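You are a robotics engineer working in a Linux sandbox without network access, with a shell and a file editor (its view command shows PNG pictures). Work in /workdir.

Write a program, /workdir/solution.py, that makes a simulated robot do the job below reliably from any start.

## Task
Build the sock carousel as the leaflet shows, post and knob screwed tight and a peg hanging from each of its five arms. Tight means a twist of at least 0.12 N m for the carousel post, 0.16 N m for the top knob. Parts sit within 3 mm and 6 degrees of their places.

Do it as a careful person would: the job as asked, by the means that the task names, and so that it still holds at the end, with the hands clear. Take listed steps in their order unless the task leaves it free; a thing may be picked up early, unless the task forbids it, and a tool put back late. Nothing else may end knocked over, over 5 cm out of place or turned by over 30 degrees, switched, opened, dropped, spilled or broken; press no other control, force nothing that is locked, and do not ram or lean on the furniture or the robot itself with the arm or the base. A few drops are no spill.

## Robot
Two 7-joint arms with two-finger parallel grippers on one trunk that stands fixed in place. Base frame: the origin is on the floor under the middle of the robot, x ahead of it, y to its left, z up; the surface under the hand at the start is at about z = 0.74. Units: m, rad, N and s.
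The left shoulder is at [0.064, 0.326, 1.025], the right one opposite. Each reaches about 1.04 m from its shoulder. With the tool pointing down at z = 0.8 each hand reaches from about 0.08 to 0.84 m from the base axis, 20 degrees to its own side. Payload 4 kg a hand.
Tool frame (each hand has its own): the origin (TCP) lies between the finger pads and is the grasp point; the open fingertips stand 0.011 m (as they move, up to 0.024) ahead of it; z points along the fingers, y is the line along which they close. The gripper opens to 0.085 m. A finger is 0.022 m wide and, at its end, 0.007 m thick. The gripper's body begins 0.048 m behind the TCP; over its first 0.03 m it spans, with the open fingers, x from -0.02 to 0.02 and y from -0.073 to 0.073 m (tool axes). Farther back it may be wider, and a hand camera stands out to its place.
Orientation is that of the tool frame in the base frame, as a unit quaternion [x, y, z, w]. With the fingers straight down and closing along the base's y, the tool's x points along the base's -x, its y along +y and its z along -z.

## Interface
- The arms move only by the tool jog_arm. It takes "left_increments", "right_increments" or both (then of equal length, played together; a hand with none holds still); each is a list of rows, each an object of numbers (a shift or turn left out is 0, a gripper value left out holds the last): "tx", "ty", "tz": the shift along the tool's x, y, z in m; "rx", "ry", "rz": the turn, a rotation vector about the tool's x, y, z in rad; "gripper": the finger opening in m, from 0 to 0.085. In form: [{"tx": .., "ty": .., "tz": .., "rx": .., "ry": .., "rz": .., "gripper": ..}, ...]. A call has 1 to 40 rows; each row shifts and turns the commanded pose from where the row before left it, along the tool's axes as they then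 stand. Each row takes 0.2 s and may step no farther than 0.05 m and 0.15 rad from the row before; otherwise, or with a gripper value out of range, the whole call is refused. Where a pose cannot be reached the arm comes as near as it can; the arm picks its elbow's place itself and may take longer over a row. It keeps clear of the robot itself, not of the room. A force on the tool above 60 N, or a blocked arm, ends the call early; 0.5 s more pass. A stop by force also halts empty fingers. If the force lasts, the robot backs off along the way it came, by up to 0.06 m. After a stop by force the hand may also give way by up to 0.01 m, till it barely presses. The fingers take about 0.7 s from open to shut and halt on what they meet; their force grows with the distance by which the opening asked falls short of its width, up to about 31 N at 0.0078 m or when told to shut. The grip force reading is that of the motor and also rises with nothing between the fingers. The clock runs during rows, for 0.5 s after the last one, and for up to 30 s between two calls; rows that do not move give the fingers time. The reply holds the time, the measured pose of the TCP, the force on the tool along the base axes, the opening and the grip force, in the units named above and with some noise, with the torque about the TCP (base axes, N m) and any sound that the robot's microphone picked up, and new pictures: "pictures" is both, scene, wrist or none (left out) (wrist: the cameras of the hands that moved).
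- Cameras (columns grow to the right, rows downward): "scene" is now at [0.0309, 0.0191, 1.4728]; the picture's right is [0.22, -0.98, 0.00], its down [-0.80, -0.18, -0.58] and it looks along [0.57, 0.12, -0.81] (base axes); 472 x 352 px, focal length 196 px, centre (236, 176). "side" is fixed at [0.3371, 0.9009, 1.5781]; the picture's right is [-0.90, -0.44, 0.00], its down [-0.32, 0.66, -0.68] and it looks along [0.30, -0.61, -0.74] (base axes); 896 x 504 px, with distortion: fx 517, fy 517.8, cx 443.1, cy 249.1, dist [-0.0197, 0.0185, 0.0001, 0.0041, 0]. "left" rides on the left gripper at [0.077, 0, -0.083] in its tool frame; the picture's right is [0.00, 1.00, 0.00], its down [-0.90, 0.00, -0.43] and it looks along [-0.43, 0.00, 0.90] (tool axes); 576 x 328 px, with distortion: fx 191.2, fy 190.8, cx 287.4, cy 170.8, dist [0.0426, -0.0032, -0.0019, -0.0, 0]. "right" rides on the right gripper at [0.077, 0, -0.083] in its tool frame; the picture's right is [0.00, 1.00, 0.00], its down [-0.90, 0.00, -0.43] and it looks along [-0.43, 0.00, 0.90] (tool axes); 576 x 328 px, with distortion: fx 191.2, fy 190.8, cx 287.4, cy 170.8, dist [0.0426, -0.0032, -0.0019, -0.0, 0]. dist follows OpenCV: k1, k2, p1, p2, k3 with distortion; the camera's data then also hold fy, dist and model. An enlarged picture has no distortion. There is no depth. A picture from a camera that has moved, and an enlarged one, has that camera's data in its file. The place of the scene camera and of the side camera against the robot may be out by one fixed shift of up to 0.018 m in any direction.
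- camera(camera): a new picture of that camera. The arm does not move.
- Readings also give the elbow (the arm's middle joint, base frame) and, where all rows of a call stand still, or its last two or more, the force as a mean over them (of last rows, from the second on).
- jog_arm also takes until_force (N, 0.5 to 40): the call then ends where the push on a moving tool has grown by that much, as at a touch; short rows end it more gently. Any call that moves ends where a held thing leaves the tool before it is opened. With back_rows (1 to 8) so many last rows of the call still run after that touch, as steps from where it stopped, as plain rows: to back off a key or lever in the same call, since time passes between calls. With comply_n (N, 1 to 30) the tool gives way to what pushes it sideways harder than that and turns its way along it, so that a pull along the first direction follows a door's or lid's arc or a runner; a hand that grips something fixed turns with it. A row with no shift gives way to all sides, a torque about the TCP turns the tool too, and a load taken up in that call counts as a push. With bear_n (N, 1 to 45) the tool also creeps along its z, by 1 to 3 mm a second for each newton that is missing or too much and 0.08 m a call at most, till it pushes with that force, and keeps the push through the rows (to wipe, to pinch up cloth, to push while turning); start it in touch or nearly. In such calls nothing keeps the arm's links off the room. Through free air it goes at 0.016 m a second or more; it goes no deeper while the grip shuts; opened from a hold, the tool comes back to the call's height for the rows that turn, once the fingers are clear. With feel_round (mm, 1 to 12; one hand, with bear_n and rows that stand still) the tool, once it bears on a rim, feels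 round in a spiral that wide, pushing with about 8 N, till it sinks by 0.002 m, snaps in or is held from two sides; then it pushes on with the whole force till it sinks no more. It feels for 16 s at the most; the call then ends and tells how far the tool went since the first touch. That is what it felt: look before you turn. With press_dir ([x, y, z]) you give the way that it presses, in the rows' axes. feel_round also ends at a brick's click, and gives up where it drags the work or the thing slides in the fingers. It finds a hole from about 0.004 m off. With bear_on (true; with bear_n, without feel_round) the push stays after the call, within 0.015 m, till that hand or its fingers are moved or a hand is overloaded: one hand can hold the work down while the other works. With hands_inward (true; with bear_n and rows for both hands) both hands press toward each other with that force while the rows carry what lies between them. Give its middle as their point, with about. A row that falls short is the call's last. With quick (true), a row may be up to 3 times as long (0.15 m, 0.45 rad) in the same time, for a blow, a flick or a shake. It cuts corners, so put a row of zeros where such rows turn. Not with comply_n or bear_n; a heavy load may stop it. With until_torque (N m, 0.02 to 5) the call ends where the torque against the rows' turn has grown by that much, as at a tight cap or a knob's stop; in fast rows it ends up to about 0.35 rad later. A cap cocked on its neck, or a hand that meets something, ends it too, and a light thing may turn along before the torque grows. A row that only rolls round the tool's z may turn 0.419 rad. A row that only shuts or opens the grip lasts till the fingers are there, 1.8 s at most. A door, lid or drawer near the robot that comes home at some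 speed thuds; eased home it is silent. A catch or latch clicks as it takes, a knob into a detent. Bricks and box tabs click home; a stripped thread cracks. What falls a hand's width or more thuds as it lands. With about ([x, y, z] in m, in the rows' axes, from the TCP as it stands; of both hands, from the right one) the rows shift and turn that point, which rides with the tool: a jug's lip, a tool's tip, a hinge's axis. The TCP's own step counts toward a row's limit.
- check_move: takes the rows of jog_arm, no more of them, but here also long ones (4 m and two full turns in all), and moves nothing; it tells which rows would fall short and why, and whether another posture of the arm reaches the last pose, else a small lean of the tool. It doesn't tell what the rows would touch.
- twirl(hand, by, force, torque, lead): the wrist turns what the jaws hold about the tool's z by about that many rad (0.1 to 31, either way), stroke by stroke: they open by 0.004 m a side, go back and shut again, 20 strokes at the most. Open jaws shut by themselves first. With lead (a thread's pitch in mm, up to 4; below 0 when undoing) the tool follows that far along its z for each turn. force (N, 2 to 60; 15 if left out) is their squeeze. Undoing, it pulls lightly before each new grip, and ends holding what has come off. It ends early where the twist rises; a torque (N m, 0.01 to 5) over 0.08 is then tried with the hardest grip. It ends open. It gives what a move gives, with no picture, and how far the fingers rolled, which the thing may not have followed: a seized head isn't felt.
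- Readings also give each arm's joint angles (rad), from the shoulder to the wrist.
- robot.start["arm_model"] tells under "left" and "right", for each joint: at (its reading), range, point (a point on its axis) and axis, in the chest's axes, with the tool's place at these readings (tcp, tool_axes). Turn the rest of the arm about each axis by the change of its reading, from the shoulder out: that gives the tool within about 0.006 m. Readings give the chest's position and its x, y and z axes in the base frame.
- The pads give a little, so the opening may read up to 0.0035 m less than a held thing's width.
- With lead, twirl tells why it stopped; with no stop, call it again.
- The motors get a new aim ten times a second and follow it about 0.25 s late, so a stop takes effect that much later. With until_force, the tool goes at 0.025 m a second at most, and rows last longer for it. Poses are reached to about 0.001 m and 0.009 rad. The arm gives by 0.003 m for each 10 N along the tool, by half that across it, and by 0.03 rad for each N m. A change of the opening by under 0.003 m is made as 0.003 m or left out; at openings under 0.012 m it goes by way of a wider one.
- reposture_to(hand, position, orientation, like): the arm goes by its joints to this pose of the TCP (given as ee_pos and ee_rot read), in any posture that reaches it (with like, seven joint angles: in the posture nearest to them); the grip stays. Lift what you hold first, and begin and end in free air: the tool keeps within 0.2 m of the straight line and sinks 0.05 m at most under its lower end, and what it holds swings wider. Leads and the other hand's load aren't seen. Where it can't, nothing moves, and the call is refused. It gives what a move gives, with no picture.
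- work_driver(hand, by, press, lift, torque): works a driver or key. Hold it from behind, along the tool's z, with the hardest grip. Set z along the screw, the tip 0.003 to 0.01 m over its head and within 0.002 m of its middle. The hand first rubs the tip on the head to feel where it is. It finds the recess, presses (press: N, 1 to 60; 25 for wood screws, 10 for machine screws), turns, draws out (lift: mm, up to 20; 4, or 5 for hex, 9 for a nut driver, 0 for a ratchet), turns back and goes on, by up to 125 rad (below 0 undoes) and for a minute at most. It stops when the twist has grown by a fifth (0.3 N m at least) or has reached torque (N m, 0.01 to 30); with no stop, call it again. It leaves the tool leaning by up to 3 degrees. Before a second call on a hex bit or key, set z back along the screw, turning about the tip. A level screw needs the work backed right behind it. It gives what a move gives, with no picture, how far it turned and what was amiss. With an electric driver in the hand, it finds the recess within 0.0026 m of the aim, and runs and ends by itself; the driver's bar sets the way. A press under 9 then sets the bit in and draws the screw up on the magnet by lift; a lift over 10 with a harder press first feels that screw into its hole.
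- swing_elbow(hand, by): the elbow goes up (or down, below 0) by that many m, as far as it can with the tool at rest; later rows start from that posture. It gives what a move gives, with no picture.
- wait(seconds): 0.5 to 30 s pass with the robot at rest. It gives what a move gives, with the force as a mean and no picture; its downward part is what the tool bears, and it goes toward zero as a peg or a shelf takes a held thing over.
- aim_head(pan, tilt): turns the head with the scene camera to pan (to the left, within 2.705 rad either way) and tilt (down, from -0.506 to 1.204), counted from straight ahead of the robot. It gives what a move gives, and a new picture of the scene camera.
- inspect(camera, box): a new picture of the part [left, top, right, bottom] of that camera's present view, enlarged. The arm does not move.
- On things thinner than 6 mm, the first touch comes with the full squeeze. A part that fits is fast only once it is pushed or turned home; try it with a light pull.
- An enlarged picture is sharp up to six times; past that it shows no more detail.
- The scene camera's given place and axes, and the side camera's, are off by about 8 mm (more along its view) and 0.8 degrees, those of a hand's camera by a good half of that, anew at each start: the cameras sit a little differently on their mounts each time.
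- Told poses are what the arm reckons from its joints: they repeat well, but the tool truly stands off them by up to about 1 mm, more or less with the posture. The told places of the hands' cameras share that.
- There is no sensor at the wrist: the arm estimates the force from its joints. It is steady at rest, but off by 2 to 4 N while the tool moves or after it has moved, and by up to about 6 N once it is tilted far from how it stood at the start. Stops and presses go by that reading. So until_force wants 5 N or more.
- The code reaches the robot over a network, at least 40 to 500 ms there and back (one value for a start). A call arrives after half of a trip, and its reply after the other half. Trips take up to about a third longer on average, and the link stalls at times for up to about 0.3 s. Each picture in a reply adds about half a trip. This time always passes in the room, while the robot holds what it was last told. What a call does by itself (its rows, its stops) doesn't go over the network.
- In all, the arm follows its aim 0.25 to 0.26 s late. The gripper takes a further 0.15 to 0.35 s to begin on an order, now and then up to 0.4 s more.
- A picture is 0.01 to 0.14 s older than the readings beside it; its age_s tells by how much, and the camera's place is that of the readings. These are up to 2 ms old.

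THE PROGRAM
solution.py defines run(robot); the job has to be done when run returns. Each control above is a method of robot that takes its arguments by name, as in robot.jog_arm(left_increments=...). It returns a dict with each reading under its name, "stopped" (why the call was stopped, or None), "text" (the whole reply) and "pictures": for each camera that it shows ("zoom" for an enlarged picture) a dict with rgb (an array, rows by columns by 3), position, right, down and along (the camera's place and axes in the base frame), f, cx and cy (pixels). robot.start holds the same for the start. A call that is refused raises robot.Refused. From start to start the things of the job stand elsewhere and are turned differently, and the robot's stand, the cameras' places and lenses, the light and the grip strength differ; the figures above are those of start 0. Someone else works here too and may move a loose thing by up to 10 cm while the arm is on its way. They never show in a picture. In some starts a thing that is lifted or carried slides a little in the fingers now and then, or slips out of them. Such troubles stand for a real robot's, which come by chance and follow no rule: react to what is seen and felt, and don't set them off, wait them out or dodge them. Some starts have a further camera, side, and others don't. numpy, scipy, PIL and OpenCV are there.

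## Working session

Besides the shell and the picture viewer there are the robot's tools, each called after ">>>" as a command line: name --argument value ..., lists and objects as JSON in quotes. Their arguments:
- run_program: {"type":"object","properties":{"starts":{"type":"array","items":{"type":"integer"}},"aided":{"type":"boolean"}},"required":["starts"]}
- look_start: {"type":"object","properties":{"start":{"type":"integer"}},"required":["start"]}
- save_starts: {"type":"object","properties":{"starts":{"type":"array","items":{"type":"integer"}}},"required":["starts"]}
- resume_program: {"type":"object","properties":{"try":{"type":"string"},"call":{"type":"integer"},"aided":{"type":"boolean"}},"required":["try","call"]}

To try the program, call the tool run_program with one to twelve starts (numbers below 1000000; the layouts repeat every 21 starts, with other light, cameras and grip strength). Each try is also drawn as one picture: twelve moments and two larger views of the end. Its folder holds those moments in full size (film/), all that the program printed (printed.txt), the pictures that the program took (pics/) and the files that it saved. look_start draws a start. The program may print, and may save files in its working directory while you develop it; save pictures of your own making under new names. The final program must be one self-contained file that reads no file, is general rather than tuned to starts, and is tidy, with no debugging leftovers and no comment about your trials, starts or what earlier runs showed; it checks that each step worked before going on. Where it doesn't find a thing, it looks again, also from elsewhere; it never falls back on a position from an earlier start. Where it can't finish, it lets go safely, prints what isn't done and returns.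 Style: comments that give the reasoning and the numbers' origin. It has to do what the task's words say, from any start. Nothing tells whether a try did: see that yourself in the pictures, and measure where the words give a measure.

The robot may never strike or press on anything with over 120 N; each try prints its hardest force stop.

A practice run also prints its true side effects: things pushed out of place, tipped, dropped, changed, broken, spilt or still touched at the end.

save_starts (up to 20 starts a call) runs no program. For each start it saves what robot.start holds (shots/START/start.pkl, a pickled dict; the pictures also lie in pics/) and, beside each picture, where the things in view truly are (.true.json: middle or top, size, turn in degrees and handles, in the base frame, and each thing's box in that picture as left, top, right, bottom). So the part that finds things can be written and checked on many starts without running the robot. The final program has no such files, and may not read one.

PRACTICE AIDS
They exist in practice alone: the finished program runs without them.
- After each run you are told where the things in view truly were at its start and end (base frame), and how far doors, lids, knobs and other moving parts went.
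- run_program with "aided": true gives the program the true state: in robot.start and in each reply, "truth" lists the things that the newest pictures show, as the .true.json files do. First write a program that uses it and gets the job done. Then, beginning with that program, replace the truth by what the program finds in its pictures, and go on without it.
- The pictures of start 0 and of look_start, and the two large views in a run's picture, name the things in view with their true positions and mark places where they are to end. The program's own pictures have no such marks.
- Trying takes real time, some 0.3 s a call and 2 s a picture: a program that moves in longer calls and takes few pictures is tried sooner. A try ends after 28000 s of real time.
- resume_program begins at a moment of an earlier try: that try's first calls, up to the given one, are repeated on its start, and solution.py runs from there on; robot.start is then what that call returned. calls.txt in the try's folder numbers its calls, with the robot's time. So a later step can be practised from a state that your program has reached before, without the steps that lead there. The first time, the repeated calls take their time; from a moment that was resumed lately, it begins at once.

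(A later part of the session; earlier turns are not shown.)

View /workdir/runs/032_start134/film.png

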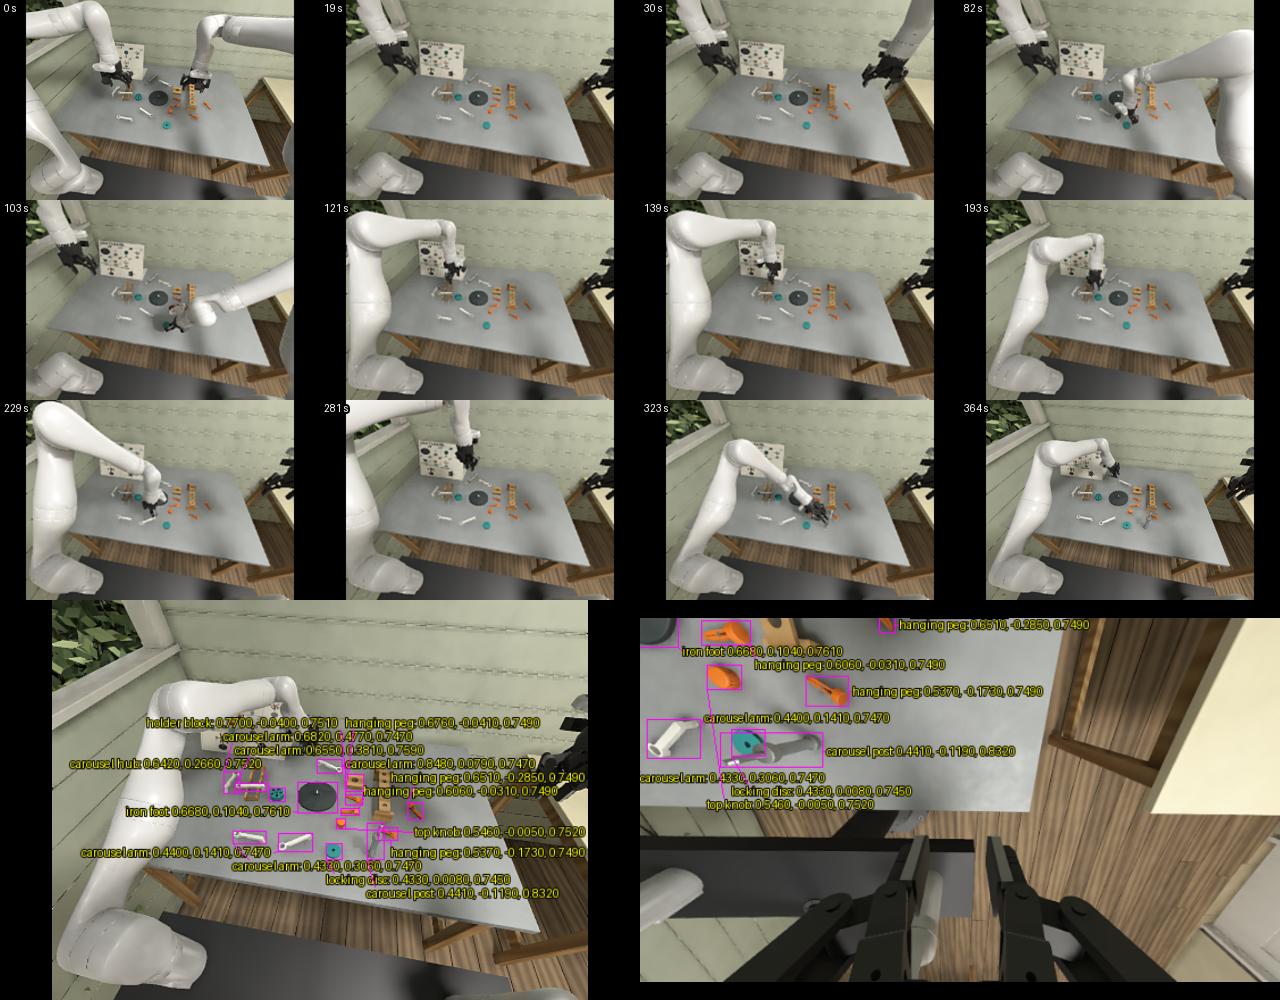

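View /workdir/runs/032_start131/film.png

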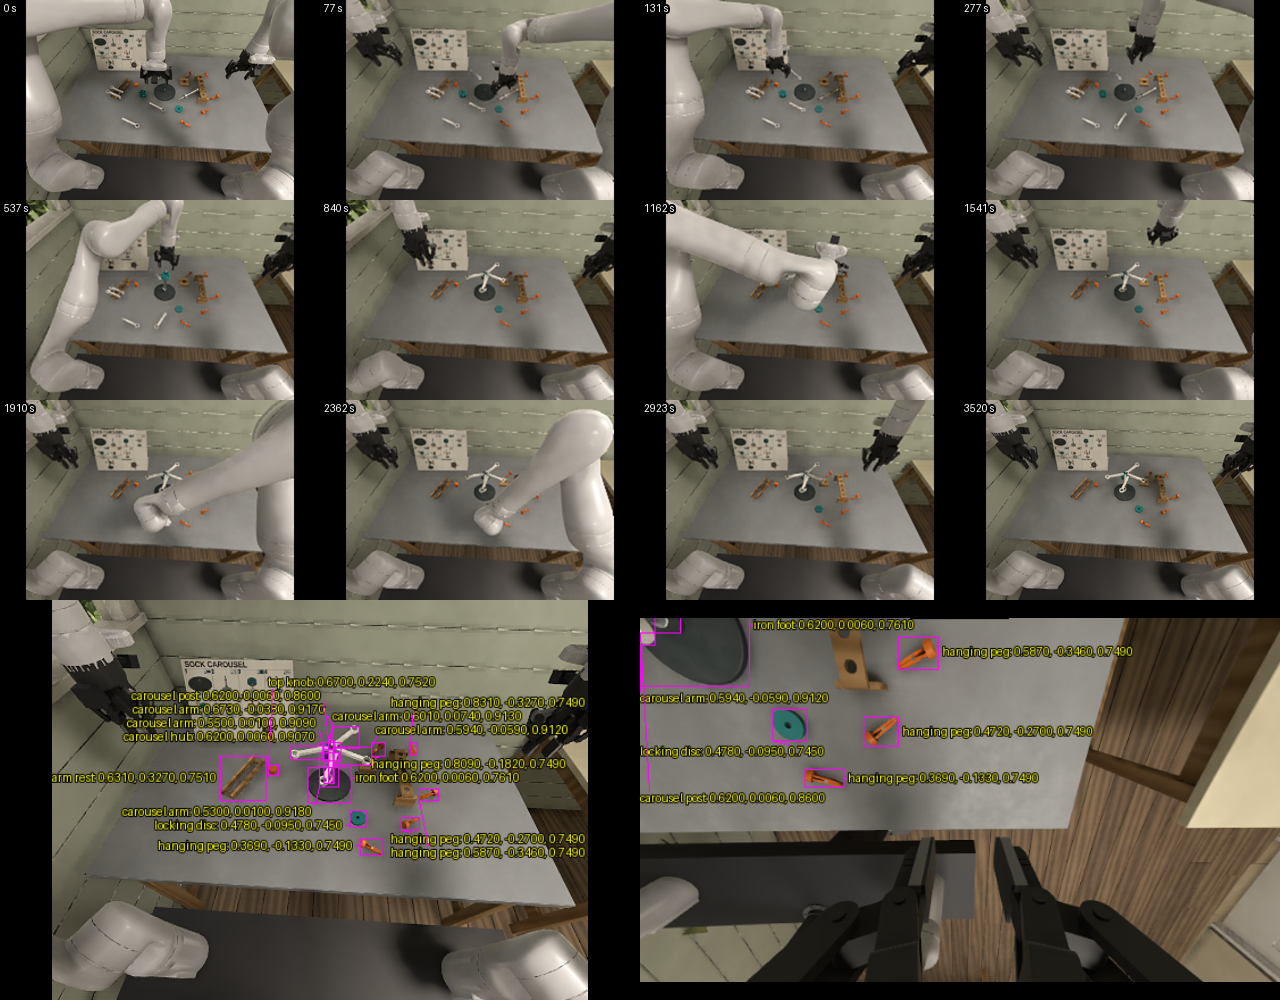

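View /workdir/runs/032_start125/film.png

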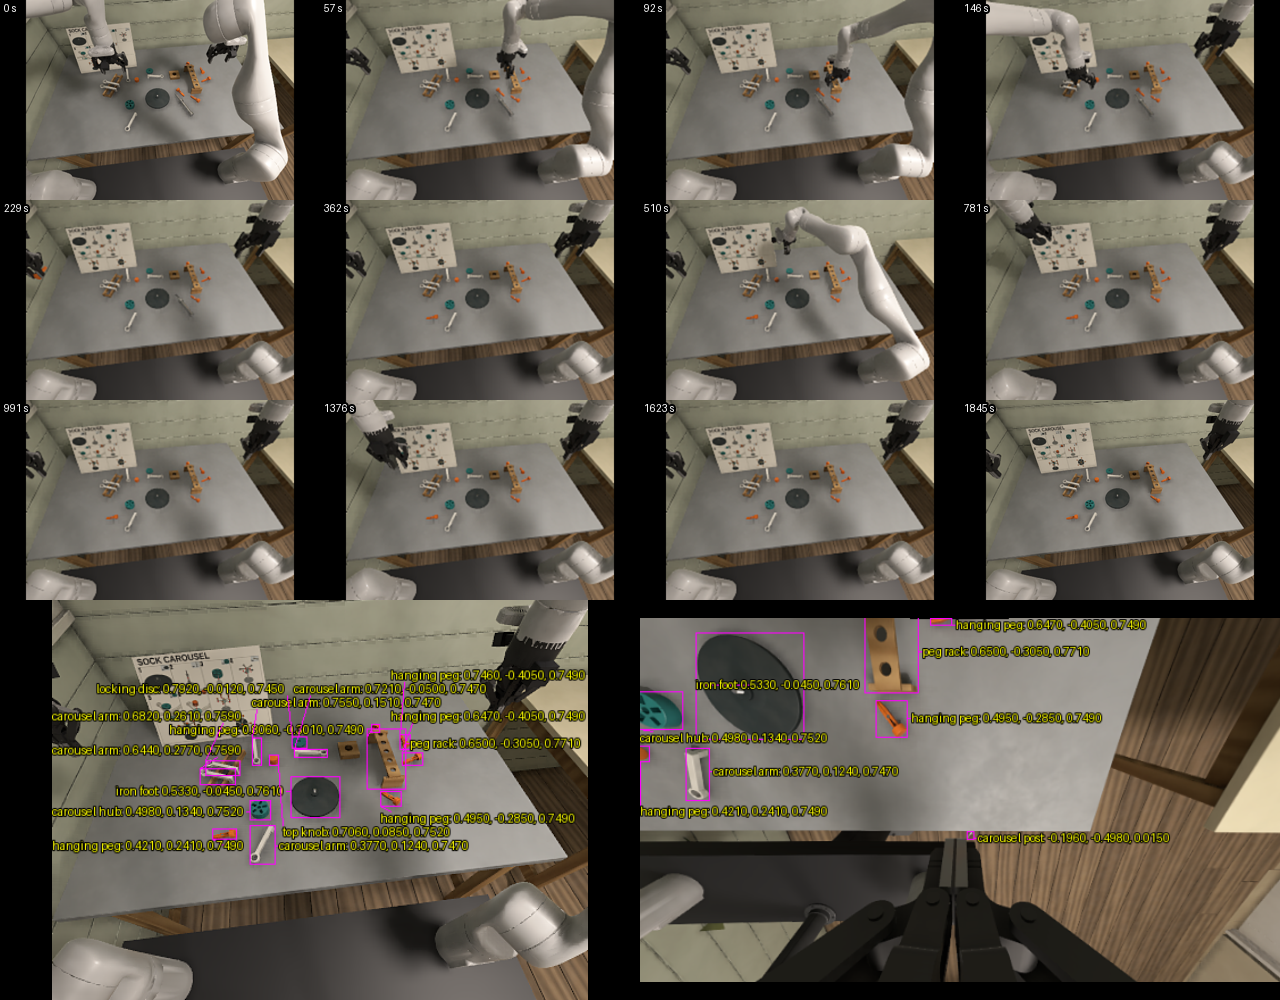

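```bash
cd /workdir; grep -n "while\|count(" solution.py; cat mk.py; cat devhook.py; cat raw.py; cat pics.py
```

```text
452:    such fields rewards parallel edges while clutter cancels out.
873:        return len(self.mounted(kind)) + sum(t.score > FAIR for t in self.lying(kind)) < ORDER.count(kind)
1604:        while np.isfinite(merit.max()) and len(found) < count:
1862:TOUCH = 7.0  # N; the force reading wanders by up to 4 N while the tool moves
1980:        """Bears down on the held part, giving way sideways, while it sinks; gives how far above its seat it ends."""
2239:        return [kind for k, kind in enumerate(ORDER) if len(self.world.mounted(kind)) <= ORDER[:k].count(kind)]
import sys,glob,base64
src=''.join(open(f).read() for f in sorted(glob.glob('/workdir/src/*.py')))
if len(sys.argv)>1:
    src+=open('/workdir/devhook.py').read()
    for f in sys.argv[1:]:
        if f.endswith('.pkl'): src+='RESUME = %r\n'%base64.b64encode(open(f,'rb').read())
        elif f!='-': src+=open(f).read()
open('/workdir/solution.py','w').write(src)
compile(src,'s','exec')

# ======== development hooks
import sys, pickle, time, traceback, base64
np.set_printoptions(precision=2, suppress=True, linewidth=200)
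LOG = open("log.txt", "w")
CLOCK = [0.0, 0]
def log(*a):
    print("[%6.1f #%d]" % tuple(CLOCK), *a, file=LOG, flush=True)
def _P(p): return (p.p, p.R)
KINDS = {k.name: k for k in list(globals().values()) if isinstance(k, Kind) and k is not HEM}
def dump_things(ts): return [(t.kind.name, _P(t.pose), t.rest, t.score) for t in ts]
def load_things(ds): return [Thing(KINDS[n], Pose(*p), r, s) for n, p, r, s in ds]
KNOWN = []; JOB = []; TRUTH = []; LAST = {}
def snapshot():
    j = JOB[0]; w = j.world
    return dict(stand=dump_things(w.stand), loose=dump_things(w.loose), built=dump_things(w.built), tumbled=[k.name for k in w.tumbled], extra={k: v for k, v in vars(j).items() if isinstance(v, (bool, int, float, str, set))},
                hands={h.name: dict(lens=_P(h.lens), mount=_P(h.mount), width=h.load_width, origin=h.origin and _P(h.origin), load=dump_things([h.load] if h.load else [])) for h in j.hands})
_read = Hand.read
def read(self, reply):
    CLOCK[0] = reply["time_s"]; self.reply = reply
    return _read(self, reply)
Hand.read = read
_init = Explorer.__init__
class Counting:
    def __init__(s, r): LAST.update(r.start); s._r = r; s.start = r.start; s.Refused = r.Refused
    def __getattr__(s, n):
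        f = getattr(s._r, n)
        def g(**k):
            try: rep = f(**k)
            except s.Refused as x:
                log("REFUSED", n, {a: np.round(b, 3).tolist() if a in ("position", "like") else b for a, b in k.items() if a in ("hand", "position", "like")}, x); raise
            if time.process_time() > 400 or CLOCK[1] > 260: raise RuntimeError("watchdog")
            CLOCK[1] += 1; CLOCK[0] = rep.get("time_s", CLOCK[0])
            LAST.update(rep)
            if rep.get("truth"):
                TRUTH[:] = rep["truth"]
                for t in TRUTH:
                    if not any(o["name"] == t["name"] and np.linalg.norm(np.subtract(o["centre"], t["centre"])) < 0.006 for o in KNOWN):
                        KNOWN.append(t)
                        if CLOCK[1] > 15 and t["centre"][2] < 0.8: log("SEEN", t["name"], t["centre"], t["yaw"], t["tilt"])
            h = k.get("hand") or k.get("camera") or ("left" if "left_increments" in k else "right")
            if n not in ("inspect", "camera") and h in ("left", "right"):
                o = {a: b for a, b in k.items() if not a.endswith("increments") and a not in ("hand", "orientation", "like", "position")}
                e = "" if n != "reposture_to" else (np.array(rep[h + "_ee_pos"]) - k["position"]) * 1e3
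                extra = [l for l in rep["text"].split("\n") if not l.startswith(("left_", "right_", "time_s", "chest", "head pan", "left joints", "right joints"))]
                log("  ", n[:4], h[0], o, rep[h + "_ee_pos"], e, "F", rep[h + "_wrist_force"], "Tz", rep[h + "_wrist_torque"][2], "w", rep[h + "_width"], " | ".join(extra).replace("the force on the tool changed by as much as was asked; the commanded pose now lies on the row's line, as far along as the tool got", "TOUCH")[:500])
            return rep
        return g
RESUME = None
def init(self, robot):
    r = Counting(robot)
    if RESUME:
        d = pickle.loads(base64.b64decode(RESUME)); CLOCK[1] = d["call"]
        for p in d["pictures"].values(): p["rgb"] = np.zeros((328, 576, 3))
        r.start = {**d["readings"], **robot.start, "arm_model": d["arm_model"], "pictures": d["pictures"], "chest position": d["readings"]["chest position"], "chest axes": d["readings"]["chest axes"]}
    _init(self, r); JOB[:] = [self]
    if RESUME:
        st = d["state"]; w = self.world
        w.stand, w.loose, w.built = [load_things(st[k]) for k in ("stand", "loose", "built")]; w.tumbled = {KINDS[n] for n in st["tumbled"]}
        for h in self.hands:
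            x = st["hands"][h.name]; h.lens, h.mount = Pose(*x["lens"]), Pose(*x["mount"]); h.load = (load_things(x["load"]) or [None])[0]; h.load_width = x.get("width", 0); h.origin = x.get("origin") and Pose(*x["origin"])
        for k, v in st.get("extra", {}).items(): setattr(self, k, v)
def checkpoint(tag=""):
    j = JOB[0]; s = j.robot.start
    log("CHECKPOINT", tag)
    pickle.dump(dict(call=CLOCK[1], state=snapshot(), arm_model=s["arm_model"], readings={k: v for k, v in LAST.items() if k not in ("pictures", "truth", "arm_model")},
                     pictures={n: {k: (np.asarray(v).tolist()) for k, v in s["pictures"][n].items() if k != "rgb"} for n in ("left", "right")}), open("c%04d.pkl" % CLOCK[1], "wb"))
Explorer.__init__ = init
_view = View.__init__
def view_init(self, picture, hand):
    _view(self, picture, hand); self.n = CLOCK[1]
    pic = {k: v for k, v in picture.items() if k != "rgb"}
    pickle.dump(dict(pic=pic, png=cv2.imencode(".png", picture["rgb"])[1], hand=hand.name, pose=_P(hand.pose), opening=hand.opening,
                     state=snapshot(), truth=list(TRUTH)), open("v%04d.pkl" % CLOCK[1], "wb"))
View.__init__ = view_init
_search = search
def search(view, shape, pose, spread, *a, **k):
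    r = _search(view, shape, pose, spread, *a, **k)
    if "measure" in (sys._getframe(1).f_code.co_name, sys._getframe(2).f_code.co_name): return r
    name = next((n for n, kk in KINDS.items() if kk.shape is shape), "?")
    log("search", "v%d" % view.n, name, "moved", (r.pose(shape.middle) - pose(shape.middle)) * 1e3, np.degrees(Rotation.from_matrix(r.pose.R @ pose.R.T).as_rotvec()), "support %.2f/%d" % (r.support, r.count))
    return r
_fit_lens = fit_lens
def fit_lens(mount, sightings, guess):
    r = _fit_lens(mount, sightings, guess); d = mount.inv() @ r[0]
    if len(sightings) > 6: log("lens", (r[0].p - mount.p) * 1e3, Rotation.from_matrix(d.R).as_rotvec() * 1e3, "point", r[1] * 1e3, "miss", r[2] * 1e3)
    return r
_fit = fit
def fit(views, shape, pose, spread, *a, **k):
    r = _fit(views, shape, pose, spread, *a, **k)
    if sys._getframe(1).f_code.co_name not in ("search", "find_leaflet"):
        name = next((n for n, kk in KINDS.items() if kk.shape is shape), "?")
        log("fit   ", "v%d" % views[0].n, name, "moved", (r.pose(shape.middle) - pose(shape.middle)) * 1e3, np.degrees(Rotation.from_matrix(r.pose.R @ pose.R.T).as_rotvec()), "support %.2f/%d" % (r.support, r.count))
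    return r
def describe(m):
    a, b = m.thing.pose @ m.grasp, m.seat.pose @ m.grasp
    return "%s %s(%s %.2f) at %s grasp %s tilt %.0f/%.0f open %.0f way %d -> %s %s cost %.2f" % (m.hand.name, m.thing.kind.name, m.thing.rest, m.thing.score, m.thing.middle * 1e3, m.grasp.p * 1e3,
        np.degrees(np.arccos(-a.R[2, 2])), np.degrees(np.arccos(min(1, -b.R[2, 2]))), m.opening * 1e3, len(m.way_out), m.seat.rest or "seat", m.seat.pose.p * 1e3, m.cost)
_pick = Handler.pick
def pick(self, move):
    log("PICK", describe(move)); return _pick(self, move)
Handler.pick = pick
_tinit = Trouble.__init__
def tinit(self, *a):
    log("TROUBLE", *a); _tinit(self, *a)
Trouble.__init__ = tinit
def tr(*names):
    log("truth", [(t["name"], t["centre"], t["yaw"], t["tilt"]) for t in TRUTH if any(n in t["name"] for n in names)])
_mount = Builder.mount
def mount(self, kind):
    log("MOUNT", kind.name); n = len(self.world.built); _mount(self, kind)
    if len(self.world.built) > n: log("truth high", [(t["name"].split()[-1], t["centre"], t["yaw"], t["tilt"]) for t in TRUTH if t["centre"][2] > 0.8])
    checkpoint(("mounted " if len(self.world.built) > n else "moved ") + kind.name)
Builder.mount = mount
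_bear = Builder.get_bearings
def get_bearings(self):
    if not RESUME: _bear(self); checkpoint('bearings')
Builder.get_bearings = get_bearings
_print = print
def print(*a, **k):
    if "file" in k: return _print(*a, **k)
    log("NOTE", *a)
    if not str(a[0]).startswith("Setback"): _print(*a)
_run = run
def run(robot):
    import signal
    def bark(*a): raise RuntimeError("watchdog")
    try: signal.signal(signal.SIGVTALRM, bark); signal.setitimer(signal.ITIMER_VIRTUAL, 500)
    except Exception as x: log("no watchdog", x)
    try: _run(robot)
    except Exception as x: log(traceback.format_exc()); _print("Error", x)
    pickle.dump(snapshot(), open("end.pkl", "wb")); log("END cpu", time.process_time())
_lower = Handler.lower
def lower(self, hand, seat, offset=0 * UP):
    r = _lower(self, hand, seat, offset); log("LOWER", offset * 1e3, "above %.1f of %.1f" % (r * 1e3, seat.depth * 1e3), "nose", (seat.pose.inv()(hand.held.pose(hand.load.kind.nose)) - hand.load.kind.nose) * 1e3); return r
Handler.lower = lower
_insert = Handler.insert
def insert(self, hand, seat):
    checkpoint("holding " + hand.load.kind.name); return _insert(self, hand, seat)
Handler.insert = insert
"views from a clean run's pics"
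import glob,json,cv2,numpy as np,pickle,types
from solution import *
_s=pickle.load(open(sorted(glob.glob('/workdir/shots/*/start.pkl'))[0],'rb'))
_H=Hand(types.SimpleNamespace(start=_s),'left')
def index(run):
    calls=[int(l.split()[0]) for l in open(f'/workdir/runs/{run}/calls.txt') if 'inspect' in l]
    fs=sorted(glob.glob(f'/workdir/runs/{run}/pics/*_zoom.png'),key=lambda x:int(x.split('/')[-1].split('_')[0]))
    return dict(zip(calls,fs))
def RV(run,n,opening=0.06):
    f=index(run)[n]; p=json.load(open(f[:-4]+'.json')); p['rgb']=cv2.imread(f)[...,::-1]
    h=copy.copy(_H); h.pose=picture_pose(p)@h.mount.inv(); h.opening=opening
    v=View(p,h); v.rgb=p['rgb']; return v
import sys,glob,cv2,numpy as np
run='runs/'+sys.argv[1]; ims=[]
S=int(sys.argv[2])
calls=[int(l.split()[0]) for l in open(run+'/calls.txt') if 'inspect' in l]
fs=sorted(glob.glob(run+'/pics/*_zoom.png'),key=lambda x:int(x.split('/')[-1].split('_')[0]))
m=dict(zip(calls,fs)); print(len(calls),len(fs))
for n in sys.argv[3:]:
    im=cv2.imread(m[int(n)]); im=cv2.resize(im,(S,int(S*im.shape[0]/im.shape[1])),interpolation=cv2.INTER_AREA)
    c=im; cv2.putText(c,n,(5,20),0,0.6,(0,255,255),2); ims.append(c)
cols=min(len(ims),1500//S)
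while len(ims)%cols: ims.append(0*ims[0])
cv2.imwrite('v/a.png',np.vstack([np.hstack(ims[i:i+cols]) for i in range(0,len(ims),cols)]))
```

```bash
cd /workdir; cat src/60_planning* | head -300
```

```text
# ---------------------------------------------------------------- planning
# A move takes one thing in one grasp from where it lies to a seat. All grasps and seats are first
# ranked by what the arms can reach with ease; only the best are then checked against the obstacles.

ROOM = 30 * MM  # a gap that is as good as any wider one
LOOK_BACK, LIFT, RETREAT = 0.1, 0.08, 0.06  # before a grasp, after it, and after letting go
HOVER = 4 * MM  # above the first touch, for an arm and a camera that are good to about a millimetre each
# How the pads cover the pinched point, best first: how far their tips reach past it, and how far it lies from
# their middle line. A flat thing can be taken aslant only by the pads' lower corners.
HOLDS = [(overlap * MM, aside * MM)
         for overlap, aside in ((14, 0), (11, 0), (8, 0), (6, 0), (4.5, 0), (3, 0), (4.5, 7), (3, 7))]
LEAST_OVERLAP, MOST_ASIDE = HOLDS[-1]
MAX_TILT = np.radians(92)  # from the side at most, never from below
UPRIGHT_REACH = 0.65  # from the shoulder, with the tool pointing down over the knob and the elbow still bent
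HANDY = np.array([0.5, 0.0])  # the middle of the table, which both hands reach with ease
DROP = 9 * MM  # a part is let go this far above its place where the fingers reach below it, as under a peg's head

Move = namedtuple("Move", "hand thing grasp width opening way_out seat cost again")


class Seat:
    """Where a part is to go: its place on a host (or its rest on the table), and how deep it enters from above.

    thread is how much of that depth takes turning, for which the tool has to stand along the axis;
    drop is how far above its place the part is let go, where the fingers reach below it.
    """

    def __init__(self, host, place, depth=0.0, rest=None, thread=0.0, drop=0.0):
        self.host, self.place, self.depth, self.rest, self.thread, self.drop = host, place, depth, rest, thread, drop
        # Costs are in the measure that a tilt of the tool by one radian costs 0.8.
        self.cost = 1.0 if drop else 0.0

    @property
    def pose(self):
        return (self.host.pose @ self.place if self.host else self.place).shifted(self.drop * UP)

    def filled(self, kind):
        return Thing(kind, self.pose.shifted(-self.drop * UP), self.rest, 0.5)


@functools.cache
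def grasps(kind):
    """Every pinch with every way in, 10 degrees apart: points, tool axes, widths and costs, in the part's frame."""
    found = []
    for pinch in kind.pinches:
        first = -UP if abs(pinch.across[2]) < 0.5 else np.array([1.0, 0, 0])
        first = unit(first - (first @ pinch.across) * pinch.across)
        for z in turn(np.outer(np.radians(np.arange(0, 360, 10)), pinch.across)) @ first:
            axes = np.column_stack([np.cross(pinch.across, z), pinch.across, z])
            # The end that goes in first should point to the camera's side of the fingers.
            blind = (kind.nose - pinch.point) @ axes[:, 0] < -8 * MM
            # A part that comes close to the lens fills the picture, and cannot be measured in it.
            looming = kind.shape.distance(pinch.point + [axes @ [0.077, 0, -0.1]])[0] < 0.055
            found.append((pinch.point, axes, pinch.width, pinch.cost + 0.4 * blind + 1.5 * looming))
    return [np.array(column) for column in zip(*found)]


def closes_level(R):
    """On the table the fingers have to close about along it, or one would have to get under the thing."""
    return np.abs(R[..., 2, 1]) < 0.45


def compass(count):
    """So many level directions, evenly spread."""
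    return turn(np.outer(np.arange(count) * 2 * np.pi / count, UP))[:, :, 0]


def ranked(costs):
    """The indices of the finite costs, the lowest first."""
    return zip(*np.unravel_index(np.argsort(costs, axis=None)[:np.isfinite(costs).sum()], costs.shape))


def behind_camera(R):
    """The level direction away from the camera's side, in which a held part moves out of its view."""
    return -unit(np.cross(R[..., 1], -UP))


class Planner:
    def __init__(self, world, hands):
        self.world, self.hands = world, hands
        self.failed = []  # the hand and its pose at the pick, for each move that ended in a setback

    @staticmethod
    def gap(shape, pose, points):
        """The least distance of a shape from these points, up to ROOM."""
        local = pose.inv()(points)
        near = ((local > shape.hull.min(axis=0) - ROOM) & (local < shape.hull.max(axis=0) + ROOM)).all(axis=1)
        return shape.distance(local[near]).min(initial=ROOM)

    @staticmethod
    def bodies(pose, opening, load=None):
        """The shapes that go with a tool pose, each with its own pose."""
        return [(gripper_shapes(round(opening / MM))[1], pose)] + ([(load.shape, pose @ load.pose)] if load else [])

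    def height(self, pose, opening, load=None):
        return min(where(shape.hull)[:, 2].min() for shape, where in self.bodies(pose, opening, load)) - TABLE

    def clearance(self, pose, opening, points, load=None):
        return min(self.height(pose, opening, load),
                   *[self.gap(shape, where, points) for shape, where in self.bodies(pose, opening, load)])

    @staticmethod
    def forearm_clear(hand, joints, points):
        elbow, wrist = hand.chain.forward(joints)[1][[3, 5]]
        tall = points[points[:, 2] > min(elbow[2], wrist[2]) - 0.08]
        share = np.clip((tall - elbow) @ (wrist - elbow) / np.sum((wrist - elbow) ** 2), 0, 1)
        # The links are 46 mm in radius; the elbow's place is only roughly known beforehand.
        return (np.linalg.norm(elbow + np.outer(share, wrist - elbow) - tall, axis=1) > 0.075).all()

    def road_clear(self, hand, start, end, points, margin):
        """Whether the arm can go from posture to posture with all joints turning evenly."""
        road = np.linspace(start, end, int(np.abs(np.subtract(end, start)).max() / 0.04) + 3)
        tools = [hand.chain.forward(joints)[0] for joints in road]
        ends = [(tool.p, self.clearance(tool, hand.opening, points, hand.load)) for tool in (tools[0], tools[-1])]
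        # Things may have been moved since they were seen, so the road also stays above the tallest of them.
        floor = min(0.08, *[self.height(tool, hand.opening, hand.load) for tool in (tools[0], tools[-1])]) - 0.01
        for joints, tool in zip(road[1:], tools[1:]):
            needed = min(margin, *[min(0.6 * gap, gap - MM) + 7 * margin * np.linalg.norm(tool.p - p)
                                   for p, gap in ends])
            if (self.height(tool, hand.opening, hand.load) < floor or not self.forearm_clear(hand, joints, points)
                    or self.clearance(tool, hand.opening, points, hand.load) < needed):
                return False
        return True

    def escapes(self, hand, pose):
        """Runs of stops that lead from a pose toward free air: away from the carousel or back, and then up."""
        def first_within_reach(poses):
            return next(([(p, tuple(q))] for p in poses for q in [hand.chain.solve(p)] if q is not None), [])

        inward = unit((hand.chain.shoulder - pose.p) * [1, 1, 0])
        away = [pose.shifted(0.05 * unit((pose.p - foot.pose.p) * [1, 1, 0])) for foot in self.world.built[:1]]
        for step in [pose, backed(pose, 0.05), backed(pose, 0.12)] + away:
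            first = [] if step is pose else first_within_reach([step])
            yield first
            # The carousel reaches up to 0.97. At full stretch the hand can rise only if it is drawn in as well,
            # and close to the trunk only if it turns its fingers down.
            for top, axes in itertools.product((1.07, 1.14), (step.R, least_turn(step.R[:, 2], -UP) @ step.R)):
                stops = first_within_reach(Pose(step.p + max(top - step.p[2], 0.03) * UP + pull * inward, axes)
                                           for pull in (0, 0.03, 0.06, 0.12))
                if stops and (axes is step.R or step is pose):
                    yield first + stops

    def road(self, hand, *run):
        """The stops on a free way to the first of these poses, in a posture from which the others can follow."""
        last = hand.chain.solve(*run)
        if last is None:
            raise Trouble(f"the {hand.name} arm cannot reach that far")
        start, goal = (hand.pose, tuple(hand.joints)), (run[0], tuple(last))
        home = (hand.home, tuple(hand.chain.solve(hand.home)))
        roads = [[start] + out + via + into[::-1] + [goal] for out, via, into in itertools.product(
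            self.escapes(hand, hand.pose), ([], [home]), self.escapes(hand, run[0]))]
        roads.sort(key=lambda road: (np.abs(np.diff([q for _, q in road], axis=0)).max(axis=1) + 0.5).sum() + 10 * sum(
            pose.gap(barred)[0] < 0.03 for pose, _ in road for barred in hand.barred))
        points = self.world.obstacles()
        clear = functools.cache(lambda a, b, margin: self.road_clear(hand, a, b, points, margin))
        for margin in (20 * MM, 8 * MM, 2 * MM):
            for road in roads:
                if all(clear(a, b, margin) for (_, a), (_, b) in zip(road, road[1:])):
                    return [(pose, np.array(joints)) for pose, joints in road[1:]]
        raise Trouble(f"there is no free way for the {hand.name} arm")

    def way_out(self, thing):
        """The shifts that free a lying thing: straight up, or first out from under something."""
        points = self.world.obstacles([thing])
        # It may touch its neighbours as it lies, and a measured gap may be off by a millimetre or two.
        least = min(self.gap(thing.shape, thing.pose, points), 2 * MM) - 1.5 * MM
        lift = LIFT + max(thing.skin[:, 2].min() - TABLE, 0.05 * (thing.rest == "in the rack"))
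        ways = [[lift * UP]] + [[6 * MM * UP, 6 * MM * UP + side, lift * UP + side]
                                for far in (0.02, 0.04, 0.07, 0.1) for side in far * compass(12)]
        for way in ways:
            shifts = np.vstack([np.linspace(a, b, int(np.linalg.norm(b - a) / (6 * MM)) + 2)
                                for a, b in zip([0 * UP] + way, way)])
            if all(self.gap(thing.shape, thing.pose.shifted(shift), points) > least for shift in shifts):
                return way
        return None

    def opening_at(self, thing, grasp, width, way_out, margin):
        """How wide the fingers can be as they go in for this grasp; None if there is no room for it."""
        pose, others = thing.pose @ grasp, self.world.obstacles([thing])
        if self.height(pose, width) < 1.5 * MM or any(self.gap(*self.bodies(pose.shifted(shift), width)[0], others)
                                                      < margin for shift in [0 * UP, 0.3 * way_out[0], *way_out]):
            return None
        points = np.vstack([others, thing.skin])
        for spare in (22 * MM, 12 * MM, 8 * MM):
            opening = min(width + spare, 0.085)
            if self.height(pose, opening) > 1.5 * MM and all(
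                    self.gap(*self.bodies(backed(pose, back), opening)[0], points) > margin + 0.08 * back
                    for back in np.linspace(0, LOOK_BACK, 4)):
                return opening
        return None

    def fits_seat(self, seat, grasp, width, points):
        """Whether the hand can lower a part into its seat, open, and draw back."""
        pose = seat.pose @ grasp
        steps = [(pose, width), (pose.shifted((seat.depth + HOVER) * UP), width)] + [
            (backed(pose, back), width + 10 * MM) for back in np.linspace(0, RETREAT, 3)]
        # A spot on the table is of use only if the hand can come down to it past the carousel.
        shaft = [pose.shifted(height * UP) for height in np.arange(0.04, 0.21, 0.03)] if seat.rest else []
        return (all(self.clearance(where, opening, points) > 1.5 * MM for where, opening in steps)
                and all(self.clearance(where, width, points) > 12 * MM for where in shaft))

    def can_seat(self, hand, seat):
        """Whether a part can be seated as it now sits in the fingers."""
        grasp = hand.load.pose.inv()
        pose = seat.pose @ grasp
        return (self.fits_seat(seat, grasp, hand.load_width, self.world.obstacles())
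                and hand.chain.solve(pose.shifted((seat.depth + HOVER) * UP), pose) is not None)

    def reach(self, kind, poses, allowed, run):
        """The cost, by hand, pose and grasp, of holding a part at these poses; infinite where it cannot be done.

        allowed sifts the tool's axes; run gives the places round each grasp that the tool has to reach.
        """
        points, axes, widths, _ = grasps(kind)
        R = np.array([pose.R @ axes for pose in poses])
        tips = np.array([pose(points) for pose in poses]) + LEAST_OVERLAP * R[..., 2]
        p = tips - fingertip(widths)[:, None] * R[..., 2]
        tilt = np.arccos(np.clip(-R[..., 2, 2], -1, 1))
        free = allowed(R) & (tilt < MAX_TILT)
        corners = gripper_shapes(round(widths.min() / MM))[1].hull - fingertip(widths.min()) * UP
        lowest = tips[free][:, 2] + (R[free][:, 2] @ corners.T).min(axis=1)
        free[free] = lowest + MOST_ASIDE * np.abs(R[free][:, 2, 0]) > TABLE
        costs = np.full((len(self.hands),) + free.shape, np.inf)
        if free.any():
            places = np.stack(run(p[free], R[free]), axis=1)
            for cost, hand in zip(costs, self.hands):
                ease = hand.chain.ease(places, np.repeat(R[free][:, None], places.shape[1], axis=1))[0]
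                cost[free] = ease + 0.8 * tilt[free] ** 2
        return costs

    def pick_costs(self, kind, poses, lift=LIFT * UP):
        return grasps(kind)[3] + self.reach(kind, poses, closes_level, lambda p, R: [p - LOOK_BACK * R[..., 2], p, p + lift])

    def seat_costs(self, kind, seats, picks):
        """As pick_costs, for the grasps that some pick offers; the seats are all of one sort."""
        offered, sort = np.isfinite(picks).any(axis=(0, 1)), seats[0]

        def allowed(R):
            along_axis, exact = R[..., 2, 2] < -np.cos(0.03), grasps(kind)[3] < MAKESHIFT
            return offered & (along_axis if sort.thread else exact if sort.host else closes_level(R))

        def run(p, R):
            entry = p + (sort.depth + HOVER) * UP
            # At full stretch it will do to draw back upward by half the usual way.
            return [entry + 0.02 * (UP + behind_camera(R)), p - 5 * MM * UP, p - RETREAT * R[..., 2] * [1, 1, 0.5]]

        return self.reach(kind, [seat.pose for seat in seats], allowed, run) + [[seat.cost] for seat in seats]

    def failures(self, hand, p, R):
        """How many setbacks this hand has had with picks like these."""
        return sum((np.linalg.norm(R - pose.R, axis=(-2, -1)) < 0.45) & (np.linalg.norm(p - pose.p, axis=-1) < 0.04)
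                   for other, pose in self.failed if other is hand)

    def best_move(self, thing, seats, way_out=None, margin=2.5 * MM):
        """The easiest move of a thing to one of these seats."""
        way_out = way_out or self.way_out(thing)
        if way_out is None:
            return None
        points, axes, widths, _ = grasps(thing.kind)
        picks = self.pick_costs(thing.kind, [thing.pose], way_out[-1])
        R = thing.pose.R @ axes
        for costs, hand in zip(picks, self.hands):
            # A hand that is already there, and turned the right way, is preferred.
            way = np.linalg.norm(thing.pose(points) - (LOOK_BACK + 0.012) * R[..., 2] - hand.pose.p, axis=1)
            costs += 0.3 * np.minimum(way / 0.1, 1) + 0.1 * np.linalg.norm(R - hand.pose.R, axis=(1, 2))
            costs += 0.7 * self.failures(hand, thing.pose(points), R)
        ranks = picks + self.seat_costs(thing.kind, seats, picks)

        def grasp(g, overlap, aside):
            return Pose(points[g] + axes[g] @ [aside * np.sign(R[g, 2, 0]), 0, overlap - fingertip(widths[g])], axes[g])

        opening_at = functools.cache(lambda g, hold: self.opening_at(thing, grasp(g, *hold), widths[g], way_out, margin))
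        others, best, tries = self.world.obstacles([thing]), None, 0
        for h, s, g in ranked(ranks):
            if tries > 2500 or best and ranks[h, s, g] > best.cost:
                break
            for hold in HOLDS:
                cost = ranks[h, s, g] + 0.5 * (LEAST_OVERLAP / hold[0]) ** 2 + 0.5 * hold[1] / MOST_ASIDE
                if best and cost > best.cost - 0.02 or not opening_at(g, hold):
                    continue
                hand, held, tries = self.hands[h], grasp(g, *hold), tries + 1
                if self.fits_seat(seats[s], held, widths[g], others):
                    cost += 0.3 * (opening_at(g, hold) < widths[g] + 10 * MM)
                    start, end = thing.pose @ held, seats[s].pose @ held
                    postures = (hand.chain.solve(start, backed(start, LOOK_BACK), start.shifted(way_out[-1])),
                                hand.chain.solve(end, end.shifted((seats[s].depth + 0.02) * UP)))
                    if (not best or cost < best.cost) and all(
                            q is not None and self.forearm_clear(hand, q, others) for q in postures):
                        best = Move(hand, thing, held, widths[g], opening_at(g, hold), way_out, seats[s], cost,
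                                    lambda seen: self.best_move(seen, seats, margin=margin))
                    break
        return best

    def free_seats(self, thing, rests, count=12):
        """Spots on the table with room round them, the handiest first: at each, the ways a thing can lie there."""
        tree = KDTree(np.vstack([self.world.obstacles([thing]), self.finished().skin])[:, :2])
        spots = np.array(list(itertools.product(np.arange(0.36, 0.67, 0.02), np.arange(-0.36, 0.37, 0.02))))
        # A tilted gripper needs about 0.1 m.
        merit = (3 * np.minimum(tree.query(spots)[0], 0.1) - 0.5 * np.linalg.norm(spots - HANDY, axis=1)
```

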